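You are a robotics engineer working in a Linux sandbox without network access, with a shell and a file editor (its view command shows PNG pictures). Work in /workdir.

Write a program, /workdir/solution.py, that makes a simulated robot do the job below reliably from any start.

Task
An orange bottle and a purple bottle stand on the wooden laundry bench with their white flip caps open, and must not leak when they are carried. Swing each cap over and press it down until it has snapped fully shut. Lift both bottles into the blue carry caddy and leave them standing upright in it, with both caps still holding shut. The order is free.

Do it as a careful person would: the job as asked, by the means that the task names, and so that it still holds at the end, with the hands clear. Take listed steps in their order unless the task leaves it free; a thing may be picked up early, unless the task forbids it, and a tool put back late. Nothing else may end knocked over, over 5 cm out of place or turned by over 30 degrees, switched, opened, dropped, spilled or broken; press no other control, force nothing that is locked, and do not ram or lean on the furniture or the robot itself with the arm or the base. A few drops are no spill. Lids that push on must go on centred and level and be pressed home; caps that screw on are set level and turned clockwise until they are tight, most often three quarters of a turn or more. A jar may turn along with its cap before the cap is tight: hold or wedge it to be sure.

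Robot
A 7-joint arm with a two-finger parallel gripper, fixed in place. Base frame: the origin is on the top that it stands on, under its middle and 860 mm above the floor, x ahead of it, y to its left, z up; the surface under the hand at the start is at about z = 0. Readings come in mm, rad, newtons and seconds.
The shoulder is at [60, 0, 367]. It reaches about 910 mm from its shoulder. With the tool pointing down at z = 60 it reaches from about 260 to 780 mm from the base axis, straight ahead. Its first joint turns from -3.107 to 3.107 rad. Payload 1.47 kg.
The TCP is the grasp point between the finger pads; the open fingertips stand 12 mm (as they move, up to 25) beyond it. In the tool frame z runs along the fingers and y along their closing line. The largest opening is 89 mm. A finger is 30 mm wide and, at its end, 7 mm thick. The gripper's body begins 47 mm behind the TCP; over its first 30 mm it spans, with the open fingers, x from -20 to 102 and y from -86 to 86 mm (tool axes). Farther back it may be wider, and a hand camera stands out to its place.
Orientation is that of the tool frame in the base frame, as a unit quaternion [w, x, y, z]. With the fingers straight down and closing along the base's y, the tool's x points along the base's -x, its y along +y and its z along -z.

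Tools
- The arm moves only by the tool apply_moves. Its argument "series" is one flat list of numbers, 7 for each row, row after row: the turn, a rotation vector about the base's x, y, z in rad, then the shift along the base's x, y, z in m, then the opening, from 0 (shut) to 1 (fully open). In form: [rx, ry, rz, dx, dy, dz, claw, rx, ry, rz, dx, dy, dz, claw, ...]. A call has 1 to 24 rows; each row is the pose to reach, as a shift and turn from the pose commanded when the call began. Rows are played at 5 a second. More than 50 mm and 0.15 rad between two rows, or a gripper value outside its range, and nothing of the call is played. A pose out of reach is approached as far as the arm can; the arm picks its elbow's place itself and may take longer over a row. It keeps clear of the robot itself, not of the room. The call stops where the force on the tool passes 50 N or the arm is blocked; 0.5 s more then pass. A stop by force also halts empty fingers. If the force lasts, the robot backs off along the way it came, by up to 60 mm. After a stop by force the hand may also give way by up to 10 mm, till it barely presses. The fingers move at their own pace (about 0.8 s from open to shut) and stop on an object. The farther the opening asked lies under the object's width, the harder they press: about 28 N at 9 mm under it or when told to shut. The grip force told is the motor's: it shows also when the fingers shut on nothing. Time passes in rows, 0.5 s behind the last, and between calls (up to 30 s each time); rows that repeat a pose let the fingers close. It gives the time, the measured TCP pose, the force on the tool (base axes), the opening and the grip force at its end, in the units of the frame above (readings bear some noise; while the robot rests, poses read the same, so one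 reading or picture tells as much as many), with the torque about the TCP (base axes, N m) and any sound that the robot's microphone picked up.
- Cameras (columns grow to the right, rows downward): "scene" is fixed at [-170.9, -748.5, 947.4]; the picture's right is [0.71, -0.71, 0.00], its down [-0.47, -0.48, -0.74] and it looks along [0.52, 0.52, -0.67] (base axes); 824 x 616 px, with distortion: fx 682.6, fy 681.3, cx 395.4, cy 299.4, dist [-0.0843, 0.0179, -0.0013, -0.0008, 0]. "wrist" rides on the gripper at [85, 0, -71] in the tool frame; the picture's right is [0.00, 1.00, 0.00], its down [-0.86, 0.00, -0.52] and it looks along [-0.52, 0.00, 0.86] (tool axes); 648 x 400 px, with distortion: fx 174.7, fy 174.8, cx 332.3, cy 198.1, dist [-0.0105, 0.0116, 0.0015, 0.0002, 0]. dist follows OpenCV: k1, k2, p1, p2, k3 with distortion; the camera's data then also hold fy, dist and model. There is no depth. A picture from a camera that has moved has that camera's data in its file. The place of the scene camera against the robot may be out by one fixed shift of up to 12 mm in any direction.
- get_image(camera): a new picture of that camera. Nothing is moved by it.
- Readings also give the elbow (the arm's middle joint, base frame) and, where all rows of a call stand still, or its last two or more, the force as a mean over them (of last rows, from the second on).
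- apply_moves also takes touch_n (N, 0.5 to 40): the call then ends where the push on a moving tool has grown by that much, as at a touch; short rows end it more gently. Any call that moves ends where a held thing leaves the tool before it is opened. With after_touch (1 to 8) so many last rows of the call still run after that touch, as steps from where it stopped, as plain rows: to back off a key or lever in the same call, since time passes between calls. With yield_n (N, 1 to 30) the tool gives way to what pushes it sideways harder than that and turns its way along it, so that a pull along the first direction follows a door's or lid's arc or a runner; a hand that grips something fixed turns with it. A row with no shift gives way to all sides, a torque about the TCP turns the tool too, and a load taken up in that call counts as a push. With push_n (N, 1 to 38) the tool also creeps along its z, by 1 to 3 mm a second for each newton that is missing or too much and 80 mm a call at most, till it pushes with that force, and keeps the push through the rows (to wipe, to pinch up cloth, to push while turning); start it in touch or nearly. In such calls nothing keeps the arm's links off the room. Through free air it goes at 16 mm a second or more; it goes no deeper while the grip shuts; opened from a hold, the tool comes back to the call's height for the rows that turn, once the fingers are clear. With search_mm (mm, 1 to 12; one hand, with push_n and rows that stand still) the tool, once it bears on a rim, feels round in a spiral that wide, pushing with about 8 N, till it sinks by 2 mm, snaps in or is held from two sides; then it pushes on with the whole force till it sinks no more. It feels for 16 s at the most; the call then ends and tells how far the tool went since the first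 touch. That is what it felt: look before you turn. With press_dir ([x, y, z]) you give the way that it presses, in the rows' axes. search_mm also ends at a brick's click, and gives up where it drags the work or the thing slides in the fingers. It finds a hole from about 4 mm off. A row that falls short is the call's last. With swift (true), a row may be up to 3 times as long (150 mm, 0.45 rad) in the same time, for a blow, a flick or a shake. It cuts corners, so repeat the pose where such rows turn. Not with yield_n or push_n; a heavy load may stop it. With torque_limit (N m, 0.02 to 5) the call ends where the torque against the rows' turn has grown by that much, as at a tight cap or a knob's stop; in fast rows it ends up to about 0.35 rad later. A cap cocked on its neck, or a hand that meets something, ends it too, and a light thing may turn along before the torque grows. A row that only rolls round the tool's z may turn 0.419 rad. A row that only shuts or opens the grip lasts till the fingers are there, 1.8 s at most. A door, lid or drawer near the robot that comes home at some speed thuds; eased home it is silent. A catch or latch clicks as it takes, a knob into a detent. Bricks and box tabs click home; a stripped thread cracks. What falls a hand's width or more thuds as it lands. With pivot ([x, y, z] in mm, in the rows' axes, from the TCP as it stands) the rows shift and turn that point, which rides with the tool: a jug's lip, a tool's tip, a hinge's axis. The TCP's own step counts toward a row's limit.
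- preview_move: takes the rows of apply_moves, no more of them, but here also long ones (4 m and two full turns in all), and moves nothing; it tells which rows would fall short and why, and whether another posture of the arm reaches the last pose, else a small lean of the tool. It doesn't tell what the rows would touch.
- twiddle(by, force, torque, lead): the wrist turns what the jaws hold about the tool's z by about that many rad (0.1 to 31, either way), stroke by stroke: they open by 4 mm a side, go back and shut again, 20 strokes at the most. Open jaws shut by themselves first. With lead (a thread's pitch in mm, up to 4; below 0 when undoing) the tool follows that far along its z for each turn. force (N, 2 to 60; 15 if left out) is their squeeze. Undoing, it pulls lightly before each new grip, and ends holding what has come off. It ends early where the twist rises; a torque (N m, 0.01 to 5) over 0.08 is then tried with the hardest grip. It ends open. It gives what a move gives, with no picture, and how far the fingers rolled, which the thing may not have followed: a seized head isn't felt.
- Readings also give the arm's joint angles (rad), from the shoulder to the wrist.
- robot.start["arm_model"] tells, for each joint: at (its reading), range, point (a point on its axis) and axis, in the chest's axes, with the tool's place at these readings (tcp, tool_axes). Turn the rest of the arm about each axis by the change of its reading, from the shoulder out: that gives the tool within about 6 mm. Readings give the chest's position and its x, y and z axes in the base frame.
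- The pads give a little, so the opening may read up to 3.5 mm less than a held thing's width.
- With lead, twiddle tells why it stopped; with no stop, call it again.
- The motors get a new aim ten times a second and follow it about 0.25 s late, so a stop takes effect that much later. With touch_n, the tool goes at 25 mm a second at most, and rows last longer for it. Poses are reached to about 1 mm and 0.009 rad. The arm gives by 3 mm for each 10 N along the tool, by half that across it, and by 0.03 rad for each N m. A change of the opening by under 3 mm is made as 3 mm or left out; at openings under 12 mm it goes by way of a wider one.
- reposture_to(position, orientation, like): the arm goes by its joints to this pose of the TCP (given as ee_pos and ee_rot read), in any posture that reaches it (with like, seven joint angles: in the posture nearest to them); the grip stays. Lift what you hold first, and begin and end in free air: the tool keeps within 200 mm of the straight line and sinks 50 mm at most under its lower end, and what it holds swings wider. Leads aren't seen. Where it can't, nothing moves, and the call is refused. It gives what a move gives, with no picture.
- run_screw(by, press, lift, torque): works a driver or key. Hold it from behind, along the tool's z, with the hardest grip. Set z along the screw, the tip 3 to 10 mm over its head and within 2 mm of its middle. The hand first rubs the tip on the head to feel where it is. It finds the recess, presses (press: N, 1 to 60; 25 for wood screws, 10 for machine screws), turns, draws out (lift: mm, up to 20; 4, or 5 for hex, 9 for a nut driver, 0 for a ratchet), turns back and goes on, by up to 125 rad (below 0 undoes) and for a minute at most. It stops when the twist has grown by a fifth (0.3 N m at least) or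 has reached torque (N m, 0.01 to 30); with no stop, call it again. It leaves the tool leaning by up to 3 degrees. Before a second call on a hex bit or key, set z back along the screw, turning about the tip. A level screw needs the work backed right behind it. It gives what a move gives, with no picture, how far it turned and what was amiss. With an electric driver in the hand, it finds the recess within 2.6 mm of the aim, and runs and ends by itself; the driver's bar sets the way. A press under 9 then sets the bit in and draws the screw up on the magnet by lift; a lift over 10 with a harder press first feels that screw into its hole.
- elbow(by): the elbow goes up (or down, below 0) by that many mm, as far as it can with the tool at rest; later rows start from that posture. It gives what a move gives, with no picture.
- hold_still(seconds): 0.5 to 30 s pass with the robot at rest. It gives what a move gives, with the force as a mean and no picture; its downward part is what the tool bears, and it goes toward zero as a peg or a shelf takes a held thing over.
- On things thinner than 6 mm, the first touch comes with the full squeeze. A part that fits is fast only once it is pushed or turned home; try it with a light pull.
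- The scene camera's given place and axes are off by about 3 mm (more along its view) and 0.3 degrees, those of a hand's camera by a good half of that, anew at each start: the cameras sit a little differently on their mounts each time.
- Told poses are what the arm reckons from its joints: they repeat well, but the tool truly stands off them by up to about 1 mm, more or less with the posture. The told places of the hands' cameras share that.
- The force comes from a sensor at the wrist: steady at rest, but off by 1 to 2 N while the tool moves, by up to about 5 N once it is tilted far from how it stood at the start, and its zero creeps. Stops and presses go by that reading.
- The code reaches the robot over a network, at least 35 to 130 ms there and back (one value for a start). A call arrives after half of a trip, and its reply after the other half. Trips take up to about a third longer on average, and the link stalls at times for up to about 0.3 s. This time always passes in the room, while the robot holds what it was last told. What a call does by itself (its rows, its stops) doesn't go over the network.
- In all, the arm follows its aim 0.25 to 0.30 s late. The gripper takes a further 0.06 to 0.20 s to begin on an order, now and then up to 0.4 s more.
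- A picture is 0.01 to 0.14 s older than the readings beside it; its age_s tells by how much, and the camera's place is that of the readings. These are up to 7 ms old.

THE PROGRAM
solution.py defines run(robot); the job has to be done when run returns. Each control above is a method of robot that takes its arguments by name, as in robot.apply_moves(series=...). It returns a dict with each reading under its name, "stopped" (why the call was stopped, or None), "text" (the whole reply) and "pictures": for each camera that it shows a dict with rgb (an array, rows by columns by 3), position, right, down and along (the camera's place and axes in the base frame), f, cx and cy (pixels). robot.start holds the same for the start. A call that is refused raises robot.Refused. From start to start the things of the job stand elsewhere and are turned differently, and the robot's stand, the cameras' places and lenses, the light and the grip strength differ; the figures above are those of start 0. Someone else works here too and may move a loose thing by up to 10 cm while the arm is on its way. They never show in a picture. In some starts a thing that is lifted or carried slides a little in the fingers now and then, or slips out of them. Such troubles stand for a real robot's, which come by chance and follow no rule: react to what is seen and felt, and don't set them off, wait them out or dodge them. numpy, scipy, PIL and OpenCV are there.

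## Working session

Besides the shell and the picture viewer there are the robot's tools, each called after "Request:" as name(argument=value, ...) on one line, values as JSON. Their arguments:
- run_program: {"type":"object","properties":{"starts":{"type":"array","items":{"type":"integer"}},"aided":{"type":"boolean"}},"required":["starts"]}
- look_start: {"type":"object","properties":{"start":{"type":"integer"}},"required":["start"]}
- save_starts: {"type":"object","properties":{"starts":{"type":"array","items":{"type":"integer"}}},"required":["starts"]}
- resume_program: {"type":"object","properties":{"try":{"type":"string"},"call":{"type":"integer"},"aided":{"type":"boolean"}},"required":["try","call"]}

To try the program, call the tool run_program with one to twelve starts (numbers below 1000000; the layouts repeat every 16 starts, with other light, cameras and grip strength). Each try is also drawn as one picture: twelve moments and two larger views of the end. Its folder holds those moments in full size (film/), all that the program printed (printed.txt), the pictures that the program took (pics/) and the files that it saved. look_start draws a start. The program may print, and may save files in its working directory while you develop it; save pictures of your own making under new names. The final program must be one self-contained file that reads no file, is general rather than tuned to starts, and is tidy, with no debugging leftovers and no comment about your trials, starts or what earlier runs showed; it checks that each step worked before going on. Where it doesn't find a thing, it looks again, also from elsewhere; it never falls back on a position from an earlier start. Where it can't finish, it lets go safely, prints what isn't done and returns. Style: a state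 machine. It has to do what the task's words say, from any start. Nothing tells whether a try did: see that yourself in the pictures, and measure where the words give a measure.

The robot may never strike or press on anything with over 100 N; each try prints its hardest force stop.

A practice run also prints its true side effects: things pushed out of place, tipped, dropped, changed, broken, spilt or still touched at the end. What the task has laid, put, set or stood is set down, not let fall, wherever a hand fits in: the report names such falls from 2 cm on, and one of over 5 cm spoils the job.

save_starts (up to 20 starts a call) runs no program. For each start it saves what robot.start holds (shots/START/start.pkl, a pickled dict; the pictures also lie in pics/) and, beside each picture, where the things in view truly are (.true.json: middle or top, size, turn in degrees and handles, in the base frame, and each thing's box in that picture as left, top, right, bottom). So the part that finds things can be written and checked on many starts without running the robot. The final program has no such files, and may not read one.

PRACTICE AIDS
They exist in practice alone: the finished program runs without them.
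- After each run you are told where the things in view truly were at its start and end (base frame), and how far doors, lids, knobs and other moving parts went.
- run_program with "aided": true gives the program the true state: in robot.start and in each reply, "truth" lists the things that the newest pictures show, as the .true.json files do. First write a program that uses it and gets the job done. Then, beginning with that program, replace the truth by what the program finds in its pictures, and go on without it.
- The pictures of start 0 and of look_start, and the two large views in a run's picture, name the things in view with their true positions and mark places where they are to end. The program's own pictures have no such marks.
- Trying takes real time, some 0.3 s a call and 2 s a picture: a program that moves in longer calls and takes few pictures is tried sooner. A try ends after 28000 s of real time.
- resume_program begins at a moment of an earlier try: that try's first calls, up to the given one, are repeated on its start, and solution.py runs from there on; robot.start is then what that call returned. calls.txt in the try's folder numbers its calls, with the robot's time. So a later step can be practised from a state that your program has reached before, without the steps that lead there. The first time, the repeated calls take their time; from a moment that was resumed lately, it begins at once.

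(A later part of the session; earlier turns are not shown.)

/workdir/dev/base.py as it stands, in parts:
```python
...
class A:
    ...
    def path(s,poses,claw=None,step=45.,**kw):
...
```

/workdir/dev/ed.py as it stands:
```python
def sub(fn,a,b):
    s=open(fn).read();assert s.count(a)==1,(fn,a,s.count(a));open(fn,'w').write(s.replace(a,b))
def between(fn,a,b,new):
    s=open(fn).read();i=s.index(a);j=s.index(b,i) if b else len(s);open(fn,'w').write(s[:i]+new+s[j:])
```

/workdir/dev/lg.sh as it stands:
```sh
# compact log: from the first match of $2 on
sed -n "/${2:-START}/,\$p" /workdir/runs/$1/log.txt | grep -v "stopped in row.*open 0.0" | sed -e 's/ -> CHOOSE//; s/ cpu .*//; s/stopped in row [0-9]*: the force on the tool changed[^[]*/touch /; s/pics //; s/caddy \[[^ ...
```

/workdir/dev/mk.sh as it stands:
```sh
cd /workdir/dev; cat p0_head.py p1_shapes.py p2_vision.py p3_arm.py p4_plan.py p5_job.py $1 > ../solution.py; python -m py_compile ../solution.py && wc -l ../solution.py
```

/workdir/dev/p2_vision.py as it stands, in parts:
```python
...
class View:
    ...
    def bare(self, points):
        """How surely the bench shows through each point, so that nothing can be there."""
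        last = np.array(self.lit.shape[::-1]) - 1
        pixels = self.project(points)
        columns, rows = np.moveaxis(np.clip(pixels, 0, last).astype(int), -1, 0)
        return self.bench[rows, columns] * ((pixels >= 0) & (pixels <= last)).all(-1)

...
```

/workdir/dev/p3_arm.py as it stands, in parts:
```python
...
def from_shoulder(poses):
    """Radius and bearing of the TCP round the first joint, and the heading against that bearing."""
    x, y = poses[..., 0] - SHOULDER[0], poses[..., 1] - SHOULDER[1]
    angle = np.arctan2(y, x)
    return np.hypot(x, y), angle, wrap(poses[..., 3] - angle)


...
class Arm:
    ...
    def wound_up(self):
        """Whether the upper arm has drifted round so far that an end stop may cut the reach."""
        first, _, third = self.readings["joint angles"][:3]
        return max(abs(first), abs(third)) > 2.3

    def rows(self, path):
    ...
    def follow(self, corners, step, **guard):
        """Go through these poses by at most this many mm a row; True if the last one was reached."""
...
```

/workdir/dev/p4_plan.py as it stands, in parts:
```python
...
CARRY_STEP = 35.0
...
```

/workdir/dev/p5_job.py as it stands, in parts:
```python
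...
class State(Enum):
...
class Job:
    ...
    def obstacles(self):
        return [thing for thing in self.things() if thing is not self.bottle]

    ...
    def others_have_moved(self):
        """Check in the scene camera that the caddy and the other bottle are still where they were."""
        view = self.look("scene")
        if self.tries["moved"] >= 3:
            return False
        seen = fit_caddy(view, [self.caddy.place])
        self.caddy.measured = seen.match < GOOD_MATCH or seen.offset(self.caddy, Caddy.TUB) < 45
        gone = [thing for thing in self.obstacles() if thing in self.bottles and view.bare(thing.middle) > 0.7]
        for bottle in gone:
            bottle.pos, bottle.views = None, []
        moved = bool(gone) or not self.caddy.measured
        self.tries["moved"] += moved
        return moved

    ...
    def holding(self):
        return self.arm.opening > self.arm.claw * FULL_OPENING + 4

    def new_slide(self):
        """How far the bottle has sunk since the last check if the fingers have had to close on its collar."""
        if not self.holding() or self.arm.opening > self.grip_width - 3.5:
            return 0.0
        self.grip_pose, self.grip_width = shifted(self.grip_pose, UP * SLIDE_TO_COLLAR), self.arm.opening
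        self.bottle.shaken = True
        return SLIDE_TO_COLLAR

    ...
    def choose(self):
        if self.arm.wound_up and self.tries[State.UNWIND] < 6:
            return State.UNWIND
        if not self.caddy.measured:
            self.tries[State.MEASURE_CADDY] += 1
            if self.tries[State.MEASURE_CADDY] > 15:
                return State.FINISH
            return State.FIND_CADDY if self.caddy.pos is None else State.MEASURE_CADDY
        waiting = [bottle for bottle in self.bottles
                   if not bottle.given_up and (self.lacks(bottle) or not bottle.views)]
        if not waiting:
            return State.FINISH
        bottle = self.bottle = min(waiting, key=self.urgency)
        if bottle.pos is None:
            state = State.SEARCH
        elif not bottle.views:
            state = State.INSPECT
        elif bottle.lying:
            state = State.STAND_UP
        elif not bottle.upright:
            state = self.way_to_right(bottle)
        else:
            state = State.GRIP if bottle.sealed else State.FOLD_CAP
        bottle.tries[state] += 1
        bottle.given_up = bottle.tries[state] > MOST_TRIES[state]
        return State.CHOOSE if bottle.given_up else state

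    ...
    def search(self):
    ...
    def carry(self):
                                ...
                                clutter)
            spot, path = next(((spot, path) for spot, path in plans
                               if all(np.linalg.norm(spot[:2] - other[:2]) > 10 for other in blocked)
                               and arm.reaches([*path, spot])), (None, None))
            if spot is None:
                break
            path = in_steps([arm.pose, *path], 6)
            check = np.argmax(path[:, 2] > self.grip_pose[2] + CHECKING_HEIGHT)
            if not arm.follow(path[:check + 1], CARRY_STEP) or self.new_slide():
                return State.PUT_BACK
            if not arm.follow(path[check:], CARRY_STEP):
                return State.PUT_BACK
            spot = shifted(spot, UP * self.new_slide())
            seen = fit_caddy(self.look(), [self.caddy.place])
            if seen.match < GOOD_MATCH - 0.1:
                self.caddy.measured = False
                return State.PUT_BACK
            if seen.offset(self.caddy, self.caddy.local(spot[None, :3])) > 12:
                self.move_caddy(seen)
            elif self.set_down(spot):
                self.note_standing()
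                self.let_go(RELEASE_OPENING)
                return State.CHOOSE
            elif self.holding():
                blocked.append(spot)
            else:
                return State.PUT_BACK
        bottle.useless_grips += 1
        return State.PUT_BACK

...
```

View /tmp/w.png

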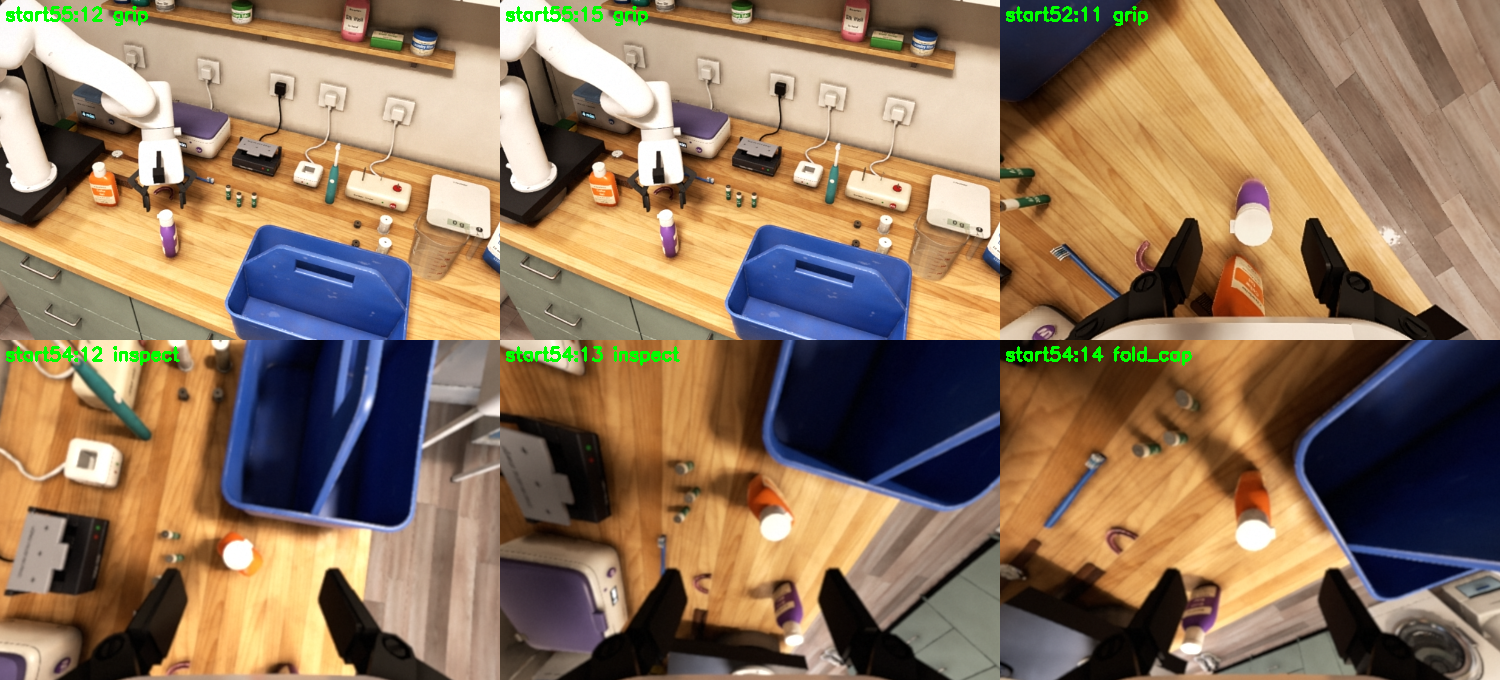

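```bash
cd /workdir/runs; python - <<'E'
import glob,re
for f in sorted(glob.glob('01[4-9]*/log.txt')+glob.glob('02*/log.txt')):
    L=[l for l in open(f) if re.match(r'[\d.]+ (GRIP|CARRY) ',l)]
    for a,b in zip(L,L[1:]):
        if ' GRIP ' in a and '-> CARRY' in a and ' CARRY ' in b:
            J=lambda l:[float(x) for x in re.search(r'J \[([^\]]*)\]',l).group(1).split()]
            ja,jb=J(a),J(b)
            if max(abs(ja[0]),abs(jb[0]),abs(ja[2]),abs(jb[2]))>1.45 or ja==jb:
                print(f[:11],a.split()[0],re.search(r'lean \S+',a).group(),re.search(r'(orange|purple) \[[^\]]*\] yaw \S+',a).group(),ja,'>',jb,'NOPLAN' if ja==jb else re.search(r'-> \w+',b).group())
E
```

```text
014_start21 66.1 lean -20 orange [272.3  98.6  66. ] yaw 117 [1.9, -0.5, -1.4, 2.9, -1.3, 0.9, -0.4] > [2.9, -1.2, -2.1, 1.1, -1.3, 1.3, -1.6] -> CHOOSE
016_start10 68.4 lean -20 orange [ 116.8 -190.5   66. ] yaw 116 [-1.6, -0.1, 0.4, 2.9, -0.0, 0.7, -0.1] > [-1.4, 0.4, 0.2, 2.2, 0.2, 0.4, 1.6] -> CARRY
016_start16 66.1 lean -20 orange [ 179.8 -190.4   66. ] yaw 161 [-1.9, -0.1, 1.0, 2.8, -0.2, 0.7, -0.4] > [-1.7, 0.5, 0.7, 2.3, -0.4, 0.6, 1.0] -> CARRY
016_start9/ 69.9 lean -20 orange [ 126.7 -200.7   66. ] yaw 179 [-1.7, -0.2, 0.7, 3.0, -0.4, 0.5, -0.7] > [-1.9, 0.3, 0.6, 2.6, 0.3, 0.5, 0.8] -> CARRY
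017_start10 68.1 lean -20 orange [ 117.5 -190.5   66. ] yaw 113 [-1.7, -0.1, 0.4, 2.9, 0.0, 0.7, -0.1] > [-1.5, 0.6, 0.5, 2.1, -0.8, 0.9, -0.7] -> CARRY
017_start10 104.1 lean -20 purple [ 268.2 -430.3   61. ] yaw -164 [-1.5, 0.6, 0.5, 2.1, -0.8, 0.9, -0.7] > [-0.2, 0.7, -0.4, 1.9, -0.1, 0.6, -1.6] -> CARRY
017_start16 68.0 lean -20 orange [ 175.8 -188.3   66. ] yaw 164 [-1.9, -0.1, 1.1, 2.9, -0.1, 0.6, -0.5] > [-2.6, -0.8, 2.2, 2.6, 0.5, -0.1, 1.0] -> CARRY
017_start16 122.8 lean 40 purple [ 323. -332.   61.] yaw 79 [-2.6, -0.8, 2.2, 2.6, 0.5, -0.1, 1.0] > [-0.9, 0.0, 0.3, 2.8, -0.5, 0.6, -0.4] -> CARRY
017_start7/ 78.9 lean -20 orange [231.5  76.9  66. ] yaw 14 [1.7, -1.1, -1.6, 2.8, -1.1, 1.3, 1.0] > [-0.1, 0.4, -0.0, 2.2, 0.4, 0.8, 0.6] -> CARRY
019_start25 70.9 lean -20 purple [ 194.5 -317.7   61. ] yaw -144 [-2.2, 0.3, 0.9, 2.6, 0.2, 0.5, 1.0] > [-1.6, 0.7, 0.8, 1.7, -0.2, 1.0, 1.3] -> CHOOSE
019_start26 73.6 lean -20 purple [ 270.1 -426.8   61. ] yaw 19 [-1.5, 0.6, 0.5, 2.1, -0.9, 0.8, -0.7] > [-1.0, 1.0, 0.6, 1.1, -0.9, 1.3, -1.1] -> CHOOSE
019_start26 115.3 lean -20 orange [ 121.5 -191.9   66. ] yaw 114 [-2.0, -0.1, 0.8, 2.9, 0.1, 0.7, -0.1] > [-1.3, 0.9, 0.5, 1.3, -0.0, 1.0, 1.6] -> CHOOSE
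019_start28 103.4 lean 30 orange [377.1  88.6  66. ] yaw 55 [1.8, -0.6, -1.8, 3.0, 0.5, -0.3, -1.6] > [2.3, -0.7, -2.4, 1.8, 0.0, 0.5, -1.1] -> CHOOSE
019_start29 139.0 lean 20 purple [308.9   9.3  61. ] yaw -131 [1.0, -1.0, -1.9, 3.0, -1.7, 0.6, -0.1] > [2.5, -1.4, -1.9, 0.9, -1.0, 1.2, -0.8] -> PUT_BACK
019_start39 115.9 lean -20 orange [234.5  79.7  66. ] yaw 17 [1.7, -0.9, -1.6, 2.8, -1.0, 1.1, 0.8] > [2.5, -1.1, -2.3, 1.0, -0.5, 1.0, 2.3] -> CHOOSE
023_start43 143.8 lean 30 orange [609.8  76.7  66. ] yaw -28 [0.3, 0.8, 0.1, 1.7, 2.1, -0.6, -1.3] > [0.3, 0.8, 0.1, 1.7, 2.1, -0.6, -1.3] NOPLAN
024_start52 70.4 lean 20 purple [395.6 -21.8  61. ] yaw 140 [-2.0, -0.4, 1.9, 2.8, -0.9, -0.2, 1.6] > [-2.8, -1.2, 2.0, 0.6, -1.9, -1.3, 2.5] -> PUT_BACK
024_start52 101.4 lean 20 purple [396.5 -21.7  61. ] yaw 141 [-2.0, -0.6, 1.8, 2.7, -1.5, -0.4, 2.3] > [-2.0, -0.6, 1.8, 2.7, -1.5, -0.4, 2.3] NOPLAN
024_start52 132.4 lean 10 orange [309.7  69.9  66. ] yaw 5 [-1.7, -0.2, 1.7, 2.8, -2.1, -0.3, 2.1] > [-1.7, -0.2, 1.7, 2.8, -2.1, -0.3, 2.1] NOPLAN
024_start55 129.7 lean -20 orange [233.7  77.9  66. ] yaw 23 [1.7, -1.4, -1.6, 2.8, -1.3, 1.6, 0.9] > [2.0, -1.3, -1.6, 2.5, -1.2, 1.7, 0.6] -> PUT_BACK
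024_start57 72.3 lean -20 purple [ 195.9 -317.4   61. ] yaw 41 [-2.2, 0.3, 0.8, 2.6, 0.1, 0.5, 0.9] > [-1.6, 0.8, 0.8, 1.6, -0.2, 1.1, 1.1] -> CHOOSE
024_start58 75.6 lean -20 purple [ 266.7 -429.8   61. ] yaw 23 [-1.5, 0.6, 0.5, 2.1, -0.9, 0.8, -0.7] > [-1.0, 1.0, 0.6, 1.2, -0.8, 1.3, -1.1] -> CHOOSE
024_start58 112.4 lean -20 orange [ 118.1 -191.9   66. ] yaw 114 [-1.6, -0.1, 0.4, 2.9, 0.0, 0.7, -0.1] > [-1.2, 1.0, 0.3, 1.1, 0.1, 1.2, 1.3] -> CHOOSE
024_start60 102.1 lean 30 orange [376.3  88.4  66. ] yaw 50 [1.8, -0.6, -1.8, 3.0, 0.5, -0.4, -1.5] > [2.4, -0.7, -2.5, 1.8, 0.1, 0.5, -1.1] -> CHOOSE
```

```bash
cd /workdir/dev; export OPENBLAS_NUM_THREADS=1; python - <<'E'
from ed import *
f='p5_job.py'
sub(f,'''            if not arm.follow(path[:check + 1], CARRY_STEP) or self.new_slide():
                return State.PUT_BACK
            if not arm.follow(path[check:], CARRY_STEP):
                return State.PUT_BACK
''','''            lifted = arm.follow(path[:check + 1], CARRY_STEP)
            if self.new_slide():
                return State.PUT_BACK
            if not (lifted and arm.follow(path[check:], CARRY_STEP)):
                break
''')
sub(f,'''                blocked.append(spot)
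            else:
                return State.PUT_BACK
        bottle.useless_grips += 1
''','''                blocked.append(spot)
            else:
                break
        bottle.useless_grips += self.holding()
''')
sub(f,"self.tries[State.UNWIND] < 6","self.tries[State.UNWIND] < 12")
sub(f,'''        gone = [thing for thing in self.obstacles() if thing in self.bottles and view.bare(thing.middle) > 0.7]
''','''        gone = [thing for thing in self.obstacles()
                if thing in self.bottles and view.bare(np.array([thing.middle, thing.top])).min() > 0.7]
''')
sub('p3_arm.py','''        """Whether the upper arm has drifted round so far that an end stop may cut the reach."""
        first, _, third = self.readings["joint angles"][:3]
        return max(abs(first), abs(third)) > 2.3
''','''        """Whether the upper arm or the forearm has drifted round so far that an end stop may cut the reach."""
        first, third, fifth = self.readings["joint angles"][:5:2]
        return max(abs(first - from_shoulder(self.pose)[1]), abs(third), abs(fifth)) > 1.9
''')
E
sed -i 's/^SEED=0$/SEED=3/' devlay.py; sh mk.sh "devlog.py devlay.py"; awk 'length>120' p?_*.py
```

```text
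1556 ../solution.py
```

Request:
run_program(starts=[52,62,64,67,71,76], aided=true)

```text
start 52: the program ran to its end; ended at 509 s after 360 calls; force stops 0; side effects: none; picture: runs/025_start52/film.png
truly, at the start (base frame, mm): collar gel flip cap middle [307.0, 84.0, 149.0], turned to 70.0 degrees (shut 0.0, open 150.0); brush rinse flip cap middle [384.0, -32.0, 139.0], turned to 70.0 degrees (shut 0.0, open 150.0); collar gel bottle middle [308.0, 69.0, 66.0], turned 2.0 degrees; carry caddy middle [806.0, -11.0, 105.0], turned -95.0 degrees; brush rinse bottle middle [394.0, -21.0, 61.0], turned 139.0 degrees
truly, at the end (base frame, mm): collar gel flip cap middle [788.0, 114.0, 140.0], turned to -0.0 degrees (shut 0.0, open 150.0); brush rinse flip cap middle [772.0, -17.0, 130.0], turned to -0.0 degrees (shut 0.0, open 150.0); collar gel bottle middle [788.0, 114.0, 70.0], turned 23.0 degrees; carry caddy middle [831.0, -7.0, 105.0], turned -97.0 degrees; brush rinse bottle middle [772.0, -17.0, 65.0], turned 176.0 degrees; electric toothbrush head middle [875.0, 326.0, 205.0], turned to -0.0 degrees (shut 0.0, open 360.0); rechargeable battery middle [680.0, 230.0, 25.0], turned 0.0 degrees; rechargeable battery middle [640.0, 215.0, 25.0], turned 0.0 degrees; electric toothbrush button middle [875.0, 321.0, 90.0], slid to -0.0 (shut 0.0, open 3.0); rechargeable battery middle [600.0, 230.0, 25.0], turned 0.0 degrees; electric toothbrush middle [875.0, 335.0, 105.0], turned 0.0 degrees; bobbin middle [980.0, 200.0, 6.0], turned 0.0 degrees; battery charger contact lid middle [620.0, 405.0, 70.0], turned to -0.0 degrees (shut 0.0, open 160.0); bobbin middle [970.0, 270.0, 6.0], turned 0.0 degrees; toothbrush charger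 middle [790.0, 400.0, 21.0], turned 0.0 degrees; thread reel middle [1050.0, 200.0, 22.0], turned 0.0 degrees
truly, parts that move: collar gel flip cap turns from 0 (shut) to 150 (open) degrees: 70 at the start, 0 to 70 on the way, -0 at the end; brush rinse flip cap turns from 0 (shut) to 150 (open) degrees: 70 at the start, 0 to 70 on the way, -0 at the end; electric toothbrush head turns from 0 (shut) to 360 (open) degrees: -0 at the start, -0 to -0 on the way, -0 at the end; electric toothbrush button slides from 0 (shut) to 3 (open) mm: -0 at the start, -0 to -0 on the way, -0 at the end; ultraviolet steriliser start button slides from 0 (shut) to 3 (open) mm: -0 at the start, -0 to -0 on the way, -0 at the end; laundry bench left top drawer slides from 0 (shut) to 390 (open) mm: 0 at the start, 0 to 0 on the way, 0 at the end; ultraviolet steriliser lid turns from 0 (shut) to 100 (open) degrees: -0 at the start, -0 to -0 on the way, -0 at the end; ultrasonic cleaner start button slides from 0 (shut) to 3 (open) mm: -0 at the start, -0 to -0 on the way, -0 at the end
Not done: the purple bottle is not known to have its cap snapped shut and is not upright.

start 62: the program ran to its end; ended at 536 s after 340 calls; force stops 0; side effects: battery tipped; battery tipped; battery was pushed out of place; battery was pushed out of place; picture: runs/025_start62/film.png
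truly, at the start (base frame, mm): collar gel flip cap middle [564.0, 81.0, 149.0], turned to 70.0 degrees (shut 0.0, open 150.0); brush rinse flip cap middle [472.0, -63.0, 139.0], turned to 70.0 degrees (shut 0.0, open 150.0); collar gel bottle middle [573.0, 69.0, 66.0], turned 36.0 degrees; carry caddy middle [860.0, 5.0, 105.0], turned 0.0 degrees; brush rinse bottle middle [464.0, -76.0, 61.0], turned -34.0 degrees
truly, at the end (base frame, mm): collar gel flip cap middle [751.0, -56.0, 140.0], turned to -0.0 degrees (shut 0.0, open 150.0); brush rinse flip cap middle [761.0, 71.0, 130.0], turned to -0.0 degrees (shut 0.0, open 150.0); collar gel bottle middle [751.0, -56.0, 70.0], turned 44.0 degrees; carry caddy middle [860.0, 5.0, 105.0], turned 0.0 degrees; brush rinse bottle middle [761.0, 71.0, 65.0], turned 127.0 degrees; electric toothbrush head middle [825.0, 326.0, 205.0], turned to -0.0 degrees (shut 0.0, open 360.0); rechargeable battery middle [630.0, 230.0, 25.0], turned -2.0 degrees; electric toothbrush button middle [825.0, 321.0, 90.0], slid to -0.0 (shut 0.0, open 3.0); electric toothbrush middle [825.0, 335.0, 105.0], turned 0.0 degrees; bobbin middle [930.0, 200.0, 6.0], turned 0.0 degrees; rechargeable battery middle [916.0, 251.0, 7.0], turned 173.0 degrees; bobbin middle [935.0, 268.0, 6.0], turned 15.0 degrees; thread reel middle [1000.0, 200.0, 22.0], turned 0.0 degrees; rechargeable battery middle [516.0, 284.0, 7.0], turned 37.0 degrees; toothbrush charger middle [740.0, 400.0, 21.0], turned 0.0 degrees; battery charger contact lid middle [570.0, 405.0, 70.0], turned to -0.0 degrees (shut 0.0, open 160.0)
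truly, parts that move: collar gel flip cap turns from 0 (shut) to 150 (open) degrees: 70 at the start, 0 to 70 on the way, -0 at the end; brush rinse flip cap turns from 0 (shut) to 150 (open) degrees: 70 at the start, 0 to 70 on the way, -0 at the end; electric toothbrush head turns from 0 (shut) to 360 (open) degrees: -0 at the start, -0 to -0 on the way, -0 at the end; electric toothbrush button slides from 0 (shut) to 3 (open) mm: -0 at the start, -0 to -0 on the way, -0 at the end; laundry bench middle top drawer slides from 0 (shut) to 390 (open) mm: 0 at the start, 0 to 0 on the way, 0 at the end; battery charger contact lid turns from 0 (shut) to 160 (open) degrees: -0 at the start, -0 to -0 on the way, -0 at the end; ultraviolet steriliser start button slides from 0 (shut) to 3 (open) mm: -0 at the start, -0 to -0 on the way, -0 at the end; laundry bench left top drawer slides from 0 (shut) to 390 (open) mm: 0 at the start, 0 to 0 on the way, 0 at the end

start 64: the program ran to its end; ended at 188 s after 580 calls; force stops 0; side effects: none; picture: runs/025_start64/film.png
truly, at the start (base frame, mm): collar gel flip cap middle [170.0, -202.0, 149.0], turned to 70.0 degrees (shut 0.0, open 150.0); brush rinse flip cap middle [309.0, -326.0, 139.0], turned to 70.0 degrees (shut 0.0, open 150.0); collar gel bottle middle [175.0, -187.0, 66.0], turned 163.0 degrees; carry caddy middle [498.0, -508.0, 105.0], turned -35.0 degrees; brush rinse bottle middle [324.0, -329.0, 61.0], turned 78.0 degrees; guard tabs jar middle [658.0, 177.0, 418.0], turned -35.0 degrees; silver dip jar middle [467.0, 368.0, 418.0], turned -33.0 degrees
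truly, at the end (base frame, mm): brush rinse flip cap middle [378.0, -215.0, 126.0], turned to -0.0 degrees (shut 0.0, open 150.0); carry caddy middle [499.0, -508.0, 105.0], turned -35.0 degrees; brush rinse bottle middle [378.0, -215.0, 61.0], turned 117.0 degrees; rechargeable battery middle [481.0, -155.0, 25.0], turned -45.0 degrees; rechargeable battery middle [499.0, -194.0, 25.0], turned -45.0 degrees; mouth guard middle [318.0, -64.0, 5.0], turned -45.0 degrees; rechargeable battery middle [537.0, -212.0, 25.0], turned -45.0 degrees; toothbrush middle [398.0, -16.0, 9.0], turned -135.0 degrees; ultraviolet steriliser start button middle [458.0, 48.0, 40.0], slid to -0.0 (shut 0.0, open 3.0); battery charger contact lid middle [619.0, -45.0, 70.0], turned to -0.0 degrees (shut 0.0, open 160.0); battery charger middle [616.0, -48.0, 36.0], turned -45.0 degrees; comb middle [177.0, 64.0, 2.0], turned -45.0 degrees; electric toothbrush button middle [740.0, -286.0, 90.0], slid to -0.0 (shut 0.0, open 3.0); electric toothbrush head middle [743.0, -282.0, 205.0], turned to -0.0 degrees (shut 0.0, open 360.0); laundry bench middle top drawer middle [473.0, -403.0, -201.0], slid to 0.0 (shut 0.0, open 390.0); electric toothbrush middle [750.0, -275.0, 105.0], turned -45.0 degrees
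truly, parts that move: collar gel flip cap turns from 0 (shut) to 150 (open) degrees: 70 at the start, 0 to 70 on the way, -0 at the end; brush rinse flip cap turns from 0 (shut) to 150 (open) degrees: 70 at the start, -0 to 70 on the way, -0 at the end; electric toothbrush head turns from 0 (shut) to 360 (open) degrees: -0 at the start, -0 to -0 on the way, -0 at the end; electric toothbrush button slides from 0 (shut) to 3 (open) mm: -0 at the start, -0 to -0 on the way, -0 at the end; battery charger contact lid turns from 0 (shut) to 160 (open) degrees: -0 at the start, -0 to -0 on the way, -0 at the end; ultraviolet steriliser start button slides from 0 (shut) to 3 (open) mm: -0 at the start, -0 to -0 on the way, -0 at the end; laundry bench middle top drawer slides from 0 (shut) to 390 (open) mm: 0 at the start, 0 to 0 on the way, 0 at the end; laundry bench left top drawer slides from 0 (shut) to 390 (open) mm: 0 at the start, 0 to 0 on the way, 0 at the end
Not done: the orange bottle was not found.
Not done: the purple bottle was not found.

start 67: the program ran to its end; ended at 388 s after 249 calls; force stops 0; side effects: none; picture: runs/025_start67/film.png
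truly, at the start (base frame, mm): collar gel flip cap middle [416.0, -58.0, 149.0], turned to 70.0 degrees (shut 0.0, open 150.0); brush rinse flip cap middle [549.0, 96.0, 139.0], turned to 70.0 degrees (shut 0.0, open 150.0); collar gel bottle middle [430.0, -63.0, 66.0], turned 72.0 degrees; carry caddy middle [810.0, 5.0, 105.0], turned 0.0 degrees; brush rinse bottle middle [536.0, 87.0, 61.0], turned -56.0 degrees
truly, at the end (base frame, mm): collar gel flip cap middle [701.0, 66.0, 140.0], turned to -0.0 degrees (shut 0.0, open 150.0); brush rinse flip cap middle [702.0, -55.0, 130.0], turned to -0.0 degrees (shut 0.0, open 150.0); collar gel bottle middle [701.0, 66.0, 70.0], turned -102.0 degrees; carry caddy middle [810.0, 5.0, 105.0], turned 0.0 degrees; brush rinse bottle middle [702.0, -55.0, 65.0], turned -78.0 degrees; electric toothbrush head middle [775.0, 326.0, 205.0], turned to -0.0 degrees (shut 0.0, open 360.0); rechargeable battery middle [580.0, 230.0, 25.0], turned 0.0 degrees; rechargeable battery middle [540.0, 215.0, 25.0], turned 0.0 degrees; electric toothbrush button middle [775.0, 321.0, 90.0], slid to -0.0 (shut 0.0, open 3.0); rechargeable battery middle [500.0, 230.0, 25.0], turned 0.0 degrees; electric toothbrush middle [775.0, 335.0, 105.0], turned 0.0 degrees; bobbin middle [880.0, 200.0, 6.0], turned 0.0 degrees; bobbin middle [870.0, 270.0, 6.0], turned 0.0 degrees; thread reel middle [950.0, 200.0, 22.0], turned 0.0 degrees; battery charger contact lid middle [520.0, 405.0, 70.0], turned to -0.0 degrees (shut 0.0, open 160.0); toothbrush charger middle [690.0, 400.0, 21.0], turned 0.0 degrees
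truly, parts that move: collar gel flip cap turns from 0 (shut) to 150 (open) degrees: 70 at the start, 0 to 70 on the way, -0 at the end; brush rinse flip cap turns from 0 (shut) to 150 (open) degrees: 70 at the start, 0 to 70 on the way, -0 at the end; electric toothbrush head turns from 0 (shut) to 360 (open) degrees: -0 at the start, -0 to -0 on the way, -0 at the end; electric toothbrush button slides from 0 (shut) to 3 (open) mm: -0 at the start, -0 to -0 on the way, -0 at the end; battery charger contact lid turns from 0 (shut) to 160 (open) degrees: -0 at the start, -0 to -0 on the way, -0 at the end; ultraviolet steriliser start button slides from 0 (shut) to 3 (open) mm: -0 at the start, -0 to -0 on the way, -0 at the end; laundry bench middle top drawer slides from 0 (shut) to 390 (open) mm: 0 at the start, 0 to 0 on the way, 0 at the end; ultraviolet steriliser lid turns from 0 (shut) to 100 (open) degrees: -0 at the start, -0 to -0 on the way, -0 at the end

start 71: the program ran to its end; ended at 782 s after 1269 calls; force stops 0; side effects: none; picture: runs/025_start71/film.png
truly, at the start (base frame, mm): collar gel flip cap middle [229.0, 92.0, 149.0], turned to 70.0 degrees (shut 0.0, open 150.0); brush rinse flip cap middle [502.0, 9.0, 139.0], turned to 70.0 degrees (shut 0.0, open 150.0); collar gel bottle middle [233.0, 77.0, 66.0], turned 15.0 degrees; carry caddy middle [891.0, -40.0, 105.0], turned 3.0 degrees; brush rinse bottle middle [489.0, 1.0, 61.0], turned -60.0 degrees; silver dip jar middle [170.0, 590.0, 418.0], turned 12.0 degrees; guard tabs jar middle [440.0, 590.0, 418.0], turned 10.0 degrees; sonic fluid bottle middle [75.0, 590.0, 461.0], turned 3.0 degrees
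truly, at the end (base frame, mm): collar gel flip cap middle [233.0, 80.0, 136.0], turned to -0.0 degrees (shut 0.0, open 150.0); brush rinse flip cap middle [560.0, 58.0, 126.0], turned to -0.0 degrees (shut 0.0, open 150.0); collar gel bottle middle [233.0, 80.0, 66.0], turned 16.0 degrees; carry caddy middle [891.0, -40.0, 105.0], turned 3.0 degrees; brush rinse bottle middle [560.0, 58.0, 61.0], turned -100.0 degrees; rechargeable battery middle [590.0, 215.0, 25.0], turned 0.0 degrees; rechargeable battery middle [550.0, 230.0, 25.0], turned 0.0 degrees; rechargeable battery middle [630.0, 230.0, 25.0], turned 0.0 degrees; mouth guard middle [370.0, 180.0, 5.0], turned 0.0 degrees; electric toothbrush head middle [825.0, 326.0, 205.0], turned to -0.0 degrees (shut 0.0, open 360.0); toothbrush middle [392.0, 270.0, 9.0], turned -90.0 degrees; battery charger contact lid middle [570.0, 405.0, 70.0], turned to -0.0 degrees (shut 0.0, open 160.0); ultraviolet steriliser start button middle [390.0, 357.0, 40.0], slid to -0.0 (shut 0.0, open 3.0); electric toothbrush button middle [825.0, 321.0, 90.0], slid to -0.0 (shut 0.0, open 3.0); battery charger middle [570.0, 402.0, 36.0], turned 0.0 degrees
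truly, parts that move: collar gel flip cap turns from 0 (shut) to 150 (open) degrees: 70 at the start, 0 to 70 on the way, -0 at the end; brush rinse flip cap turns from 0 (shut) to 150 (open) degrees: 70 at the start, -0 to 70 on the way, -0 at the end; electric toothbrush head turns from 0 (shut) to 360 (open) degrees: -0 at the start, -0 to -0 on the way, -0 at the end; electric toothbrush button slides from 0 (shut) to 3 (open) mm: -0 at the start, -0 to -0 on the way, -0 at the end; ultraviolet steriliser start button slides from 0 (shut) to 3 (open) mm: -0 at the start, -0 to -0 on the way, -0 at the end; battery charger contact lid turns from 0 (shut) to 160 (open) degrees: -0 at the start, -0 to -0 on the way, -0 at the end; laundry bench middle top drawer slides from 0 (shut) to 390 (open) mm: 0 at the start, 0 to 0 on the way, 0 at the end; ultrasonic cleaner start button slides from 0 (shut) to 3 (open) mm: -0 at the start, -0 to -0 on the way, -0 at the end
Not done: the orange bottle is not in the caddy.
Not done: the purple bottle is not in the caddy.

start 76: the program ran to its end; ended at 490 s after 337 calls; force stops 0; side effects: none; picture: runs/025_start76/film.png
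truly, at the start (base frame, mm): collar gel flip cap middle [366.0, 96.0, 149.0], turned to 70.0 degrees (shut 0.0, open 150.0); brush rinse flip cap middle [542.0, 48.0, 139.0], turned to 70.0 degrees (shut 0.0, open 150.0); collar gel bottle middle [378.0, 87.0, 66.0], turned 54.0 degrees; carry caddy middle [810.0, 5.0, 105.0], turned 0.0 degrees; brush rinse bottle middle [553.0, 38.0, 61.0], turned 49.0 degrees; guard tabs jar middle [390.0, 590.0, 418.0], turned 10.0 degrees; wall cupboard left cupboard right door middle [223.0, 341.0, 921.0], turned to 0.0 degrees (shut 0.0, open 92.0)
truly, at the end (base frame, mm): collar gel flip cap middle [703.0, 72.0, 140.0], turned to -0.0 degrees (shut 0.0, open 150.0); brush rinse flip cap middle [702.0, -55.0, 130.0], turned to -0.0 degrees (shut 0.0, open 150.0); collar gel bottle middle [703.0, 72.0, 70.0], turned -44.0 degrees; carry caddy middle [810.0, 5.0, 105.0], turned 0.0 degrees; brush rinse bottle middle [702.0, -55.0, 65.0], turned -64.0 degrees; rechargeable battery middle [580.0, 230.0, 25.0], turned 0.0 degrees; rechargeable battery middle [540.0, 215.0, 25.0], turned 0.0 degrees; electric toothbrush head middle [775.0, 326.0, 205.0], turned to -0.0 degrees (shut 0.0, open 360.0); rechargeable battery middle [500.0, 230.0, 25.0], turned 0.0 degrees; electric toothbrush button middle [775.0, 321.0, 90.0], slid to -0.0 (shut 0.0, open 3.0)
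truly, parts that move: collar gel flip cap turns from 0 (shut) to 150 (open) degrees: 70 at the start, -0 to 70 on the way, -0 at the end; brush rinse flip cap turns from 0 (shut) to 150 (open) degrees: 70 at the start, 0 to 70 on the way, -0 at the end; wall cupboard left cupboard right door turns from 0 (shut) to 92 (open) degrees: 0 at the start, 0 to 0 on the way, 0 at the end; electric toothbrush head turns from 0 (shut) to 360 (open) degrees: -0 at the start, -0 to -0 on the way, -0 at the end; electric toothbrush button slides from 0 (shut) to 3 (open) mm: -0 at the start, -0 to -0 on the way, -0 at the end; battery charger contact lid turns from 0 (shut) to 160 (open) degrees: -0 at the start, -0 to -0 on the way, -0 at the end; ultraviolet steriliser start button slides from 0 (shut) to 3 (open) mm: -0 at the start, -0 to -0 on the way, -0 at the end; laundry bench middle top drawer slides from 0 (shut) to 390 (open) mm: 0 at the start, 0 to 0 on the way, 0 at the end
```

```bash
cd /workdir/dev; for s in 64 71; do echo == $s; sh lg.sh 025_start$s GRIP | grep -v "^[0-9.]* \. " | head -60; done
```

```text
== 64
66.4 GRIP [10, 11] lean 40 purple [ 323.8 -329.7 61. ] yaw 80 flap 0 up S err [-0.2 0.3] 1 -> CARRY
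66.4 reach index None of 1
76.8 === LAID True [ 333.6 -329.9 92.1] [-34.4 -15. ]
81.9 MEASURE_CADDY [12] lean 30 cerr [1.5 1.1] 0.3 purple [ 342.1 -335.8 61. ] yaw 0 flap 0 up S err [-16.9 -53.8] -64
83.7 INSPECT [13] lean 0 purple [ 358.2 -280.2 20. ] yaw 66 flap 0 TIP90 S err [-0.8 1.8] 2
85.2 INSPECT [14] lean 0 purple [ 358.4 -278.6 20. ] yaw 64 flap 0 TIP90 S err [-0.6 3.4] 0
85.2 STAND_UP [15] lean 0 purple [ 358.4 -278.6 20. ] yaw 64 flap 0 TIP90 S err [-0.6 3.4] 0 -> DRAG
108.0 DRAG [16] lean 0 purple [ 348.7 -213.7 23. ] yaw 64 flap 0 TIP90 S err [-10.3 68.3] 0
109.3 INSPECT [17] lean -0 purple [ 346.4 -216.1 20. ] yaw 64 flap 0 TIP90 S err [0.4 1.9] -1
130.4 touch z 77.9 F [-0.4, 0.5, 0.0] open 67.5
133.2 STAND_UP [18, 19] lean 76 purple [ 368.2 -220.3 61. ] yaw 122 flap 0 up S err [22.2 -2.3] 57
133.2 reach index None of 1
133.2 UNWIND lean 76 purple [ 368.2 -220.3 61. ] yaw 122 flap 0 up S err [22.2 -2.3] 57
133.2 reach index None of 1
133.2 UNWIND lean 76 purple [ 368.2 -220.3 61. ] yaw 122 flap 0 up S err [22.2 -2.3] 57
133.2 reach index None of 1
133.2 UNWIND lean 76 purple [ 368.2 -220.3 61. ] yaw 122 flap 0 up S err [22.2 -2.3] 57
133.2 reach index None of 1
133.2 UNWIND lean 76 purple [ 368.2 -220.3 61. ] yaw 122 flap 0 up S err [22.2 -2.3] 57
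133.2 reach index None of 1
133.2 UNWIND lean 76 purple [ 368.2 -220.3 61. ] yaw 122 flap 0 up S err [22.2 -2.3] 57
133.2 reach index None of 1
133.2 UNWIND lean 76 purple [ 368.2 -220.3 61. ] yaw 122 flap 0 up S err [22.2 -2.3] 57
133.2 reach index None of 1
133.2 UNWIND lean 76 purple [ 368.2 -220.3 61. ] yaw 122 flap 0 up S err [22.2 -2.3] 57
133.2 reach index None of 1
133.2 UNWIND lean 76 purple [ 368.2 -220.3 61. ] yaw 122 flap 0 up S err [22.2 -2.3] 57
133.2 reach index None of 1
133.2 UNWIND lean 76 purple [ 368.2 -220.3 61. ] yaw 122 flap 0 up S err [22.2 -2.3] 57
133.2 reach index None of 1
133.2 UNWIND lean 76 purple [ 368.2 -220.3 61. ] yaw 122 flap 0 up S err [22.2 -2.3] 57
133.2 reach index None of 1
133.2 UNWIND lean 76 purple [ 368.2 -220.3 61. ] yaw 122 flap 0 up S err [22.2 -2.3] 57
133.2 reach index None of 1
133.2 UNWIND lean 76 purple [ 368.2 -220.3 61. ] yaw 122 flap 0 up S err [22.2 -2.3] 57
133.2 reach index None of 16
133.2 INSPECT lean 76 
133.2 reach index None of 1
133.2 reach index None of 1
133.2 reach index None of 1
133.2 reach index None of 1
133.2 reach index None of 1
133.2 reach index None of 1
133.2 SEARCH [20, 21] lean 76 
133.2 SEARCH [22] lean 76 purple [ 396.1 -207.4 61. ] yaw 115 flap 0 up S err [18.1 7.6] -2
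133.2 reach index None of 16
133.2 INSPECT lean 76 
133.2 reach index None of 1
133.2 reach index None of 1
133.2 reach index None of 1
133.2 reach index None of 1
133.2 reach index None of 1
133.2 reach index None of 1
133.2 SEARCH [23, 24] lean 76 
133.2 SEARCH [25] lean 76 purple [ 396.2 -207.4 61. ] yaw 115 flap 0 up S err [18.2 7.6] -2
133.2 reach index None of 16
133.2 INSPECT lean 76 
133.2 reach index None of 1
133.2 reach index None of 1
133.2 reach index None of 1
== 71
81.4 GRIP [10, 11] lean -20 purple [492.9 -3. 61. ] yaw 125 flap 0 up S err [-4.1 1. ] 5 -> CARRY
92.3 === LAID False [475.7 -50.9 93.2] [-140.9 34.9]
103.9 UNWIND lean 0 purple [493.2 -36.1 61. ] yaw 0 flap 0 up S err [ -3.8 -32.1] 60
106.4 MEASURE_CADDY [12] lean 30 cerr [-1.9 2.4] -0.5 purple [493.2 -36.1 61. ] yaw 0 flap 0 up S err [ 47.2 -35.1] 56
108.7 INSPECT [13] lean 0 purple [442.2 -0.2 20. ] yaw 122 flap 0 TIP90 S err [-3.8 0.8] -2
110.5 INSPECT [14] lean 0 purple [443.5 -1.8 20. ] yaw 122 flap 0 TIP90 S err [-2.5 -0.8] -2
120.8 STAND_UP [15, 16] lean -38 purple [443.5 -1.8 20. ] yaw 122 flap 0 TIP90 S err [-11.5 51.2] 6
123.6 INSPECT [17] lean 0 purple [451.3 -55.3 20. ] yaw 116 flap 0 TIP90 S err [-3.7 -2.3] -0
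126.0 INSPECT [18] lean -0 purple [452.2 -54.1 20. ] yaw 116 flap 0 TIP90 S err [-2.8 -1.1] -0
148.1 stopped in row 4: the arm was blocked (hand on something outside); the z 85.5 F [-0.1, 0.2, -2.2] open 67.5
151.1 STAND_UP [19, 20] lean 55 purple [472.9 -58.1 61. ] yaw 47 flap 0 up S err [17.9 -5.1] -69
154.6 INSPECT [21] lean 0 purple [476.5 -65. 61. ] yaw 51 flap 0 up S err [-3.5 -1. ] -3
160.9 UNWIND lean 0 purple [476.5 -65. 61. ] yaw 51 flap 0 up S err [-3.5 -1. ] -3
169.9 FOLD_CAP [22] lean -0 purple [477.6 -65.8 61. ] yaw 54 flap 0 up S err [-2.4 -1.8] -0 -> PRESS_CAP
177.4 INSPECT [23] lean -0 purple [477.5 -65. 61. ] yaw -123 flap 0 up S err [-2.5 -1. ] 3
189.5 GRIP [24, 25] lean -20 purple [477.5 -67.2 61. ] yaw -129 flap 0 up S err [-2.5 -3.2] -3 -> CARRY
191.1 stopped in row 5: the held thing left the tool; the commanded pose is z 219.4 F [-0.4, 0.1, -0.6] open 24.0
198.5 === LAID True [576.4 73.1 92.2] [-9.1 35. ]
204.5 MEASURE_CADDY [26] lean 30 cerr [-1.8 2.3] -0.2 purple [552.8 77. 61. ] yaw 0 flap 0 up S err [ 65.8 131. ] -63
207.5 INSPECT [27] lean -0 purple [481. -60.4 61. ] yaw 67 flap 0 up S err [-6. -6.4] 4
209.5 INSPECT [28] lean 0 purple [484.4 -55.1 61. ] yaw -119 flap 0 up S err [-2.6 -1.1] -2
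220.5 FOLD_CAP [29] lean -0 purple [484.4 -56.6 61. ] yaw -121 flap 0 up S err [-2.6 -2.6] -4 -> PRESS_CAP
228.1 INSPECT [30] lean 0 purple [483.6 -55. 61. ] yaw -114 flap 0 up S err [-3.4 -1. ] 3
240.7 GRIP [31, 32] lean -20 purple [483.6 -58. 61. ] yaw -122 flap 0 up S err [-3.4 -4. ] -5 -> CARRY
253.0 === LAID False [521.7 63.3 91.8] [-85.3 35. ]
259.7 MEASURE_CADDY [33] lean 30 cerr [-2.6 2.1] -0.5 purple [520.7 86.6 61. ] yaw 0 flap 0 up S err [-73.3 19.6] 1
262.1 INSPECT [34] lean 0 purple [592.8 67.3 26.7] yaw 179 flap 0 TIP81 S err [-1.2 0.3] -0
264.8 INSPECT [35] lean -0 purple [595.3 67. 31.2] yaw 176 flap 0 TIP76 S err [1.3 0. ] -3
279.4 touch z 27.9 F [-0.6, -0.2, 0.8] open 88.8
285.2 stopped in row 18: the held thing left the tool; the commanded pose is z 107.2 F [-0.2, 0.0, -0.4] open 28.8
285.2 STAND_UP [36, 37] lean 47 purple [593.3 68. 20.4] yaw 179 flap 0 TIP84 S err [-0.7 1. ] -0 -> PUT_BACK
292.7 PUT_BACK lean -27 purple [593.9 83.2 61. ] yaw 0 flap 0 up S err [-0.1 16.2] 1
296.2 MEASURE_CADDY [38] lean 30 cerr [-2.5 2.4] -0.5 purple [593.9 83.2 61. ] yaw 0 flap 0 up S err [-29.1 -22.8] 48
298.4 INSPECT [39] lean -0 purple [622.5 105.4 25.4] yaw 131 flap 0 TIP82 S err [-0.5 -0.6] -1
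300.2 INSPECT [40] lean 0 purple [620.5 104.4 20. ] yaw 133 flap 0 TIP90 S err [-2.5 -1.6] 1
300.2 STAND_UP [41] lean 0 purple [620.5 104.4 20. ] yaw 133 flap 0 TIP90 S err [-2.5 -1.6] 1 -> DRAG
322.4 DRAG [42] lean -0 purple [533.7 30.2 25.4] yaw 133 flap 0 TIP92 S err [-89.3 -75.8] 1
323.7 INSPECT [43] lean 0 purple [528.4 27.1 20. ] yaw 133 flap 0 TIP90 S err [-2.6 -0.9] 1
341.3 stopped in row 6: the held thing left the tool; the commanded pose is z 104.1 F [-0.5, 0.1, -0.7] open 24.0
341.3 STAND_UP [44, 45] lean -17 purple [530.9 27.1 26.5] yaw 133 flap 0 TIP93 S err [-0.1 -0.9] 1 -> PUT_BACK
345.1 PUT_BACK lean -17 purple [544.3 34.2 61. ] yaw 0 flap 0 up S err [13.3 6.2] 48
347.4 MEASURE_CADDY [46] lean 30 cerr [-2.3 2.2] -0.2 purple [544.3 34.2 61. ] yaw 0 flap 0 up S err [8.3 0.2] 46
349.4 INSPECT [47] lean 0 purple [533.8 33. 20. ] yaw 135 flap 0 TIP90 S err [-2.2 -1. ] 1
371.6 touch z 75.5 F [0.1, 0.2, -2.5] open 67.5
374.6 STAND_UP [48, 49] lean 55 purple [553.6 58. 61. ] yaw 87 flap 0 up S err [17.6 24. ] -47
377.8 UNWIND lean 38 purple [553.6 58. 61. ] yaw 87 flap 0 up S err [17.6 24. ] -47
377.8 reach index None of 1
377.8 UNWIND lean 38 purple [553.6 58. 61. ] yaw 87 flap 0 up S err [17.6 24. ] -47
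377.8 reach index None of 1
377.8 UNWIND lean 38 purple [553.6 58. 61. ] yaw 87 flap 0 up S err [17.6 24. ] -47
377.8 reach index None of 1
377.8 UNWIND lean 38 purple [553.6 58. 61. ] yaw 87 flap 0 up S err [17.6 24. ] -47
377.8 reach index None of 1
377.8 UNWIND lean 38 purple [553.6 58. 61. ] yaw 87 flap 0 up S err [17.6 24. ] -47
377.8 reach index None of 1
377.8 UNWIND lean 38 purple [553.6 58. 61. ] yaw 87 flap 0 up S err [17.6 24. ] -47
377.8 reach index None of 1
377.8 UNWIND lean 38 purple [553.6 58. 61. ] yaw 87 flap 0 up S err [17.6 24. ] -47
377.8 reach index None of 1
377.8 UNWIND lean 38 purple [553.6 58. 61. ] yaw 87 flap 0 up S err [17.6 24. ] -47
```

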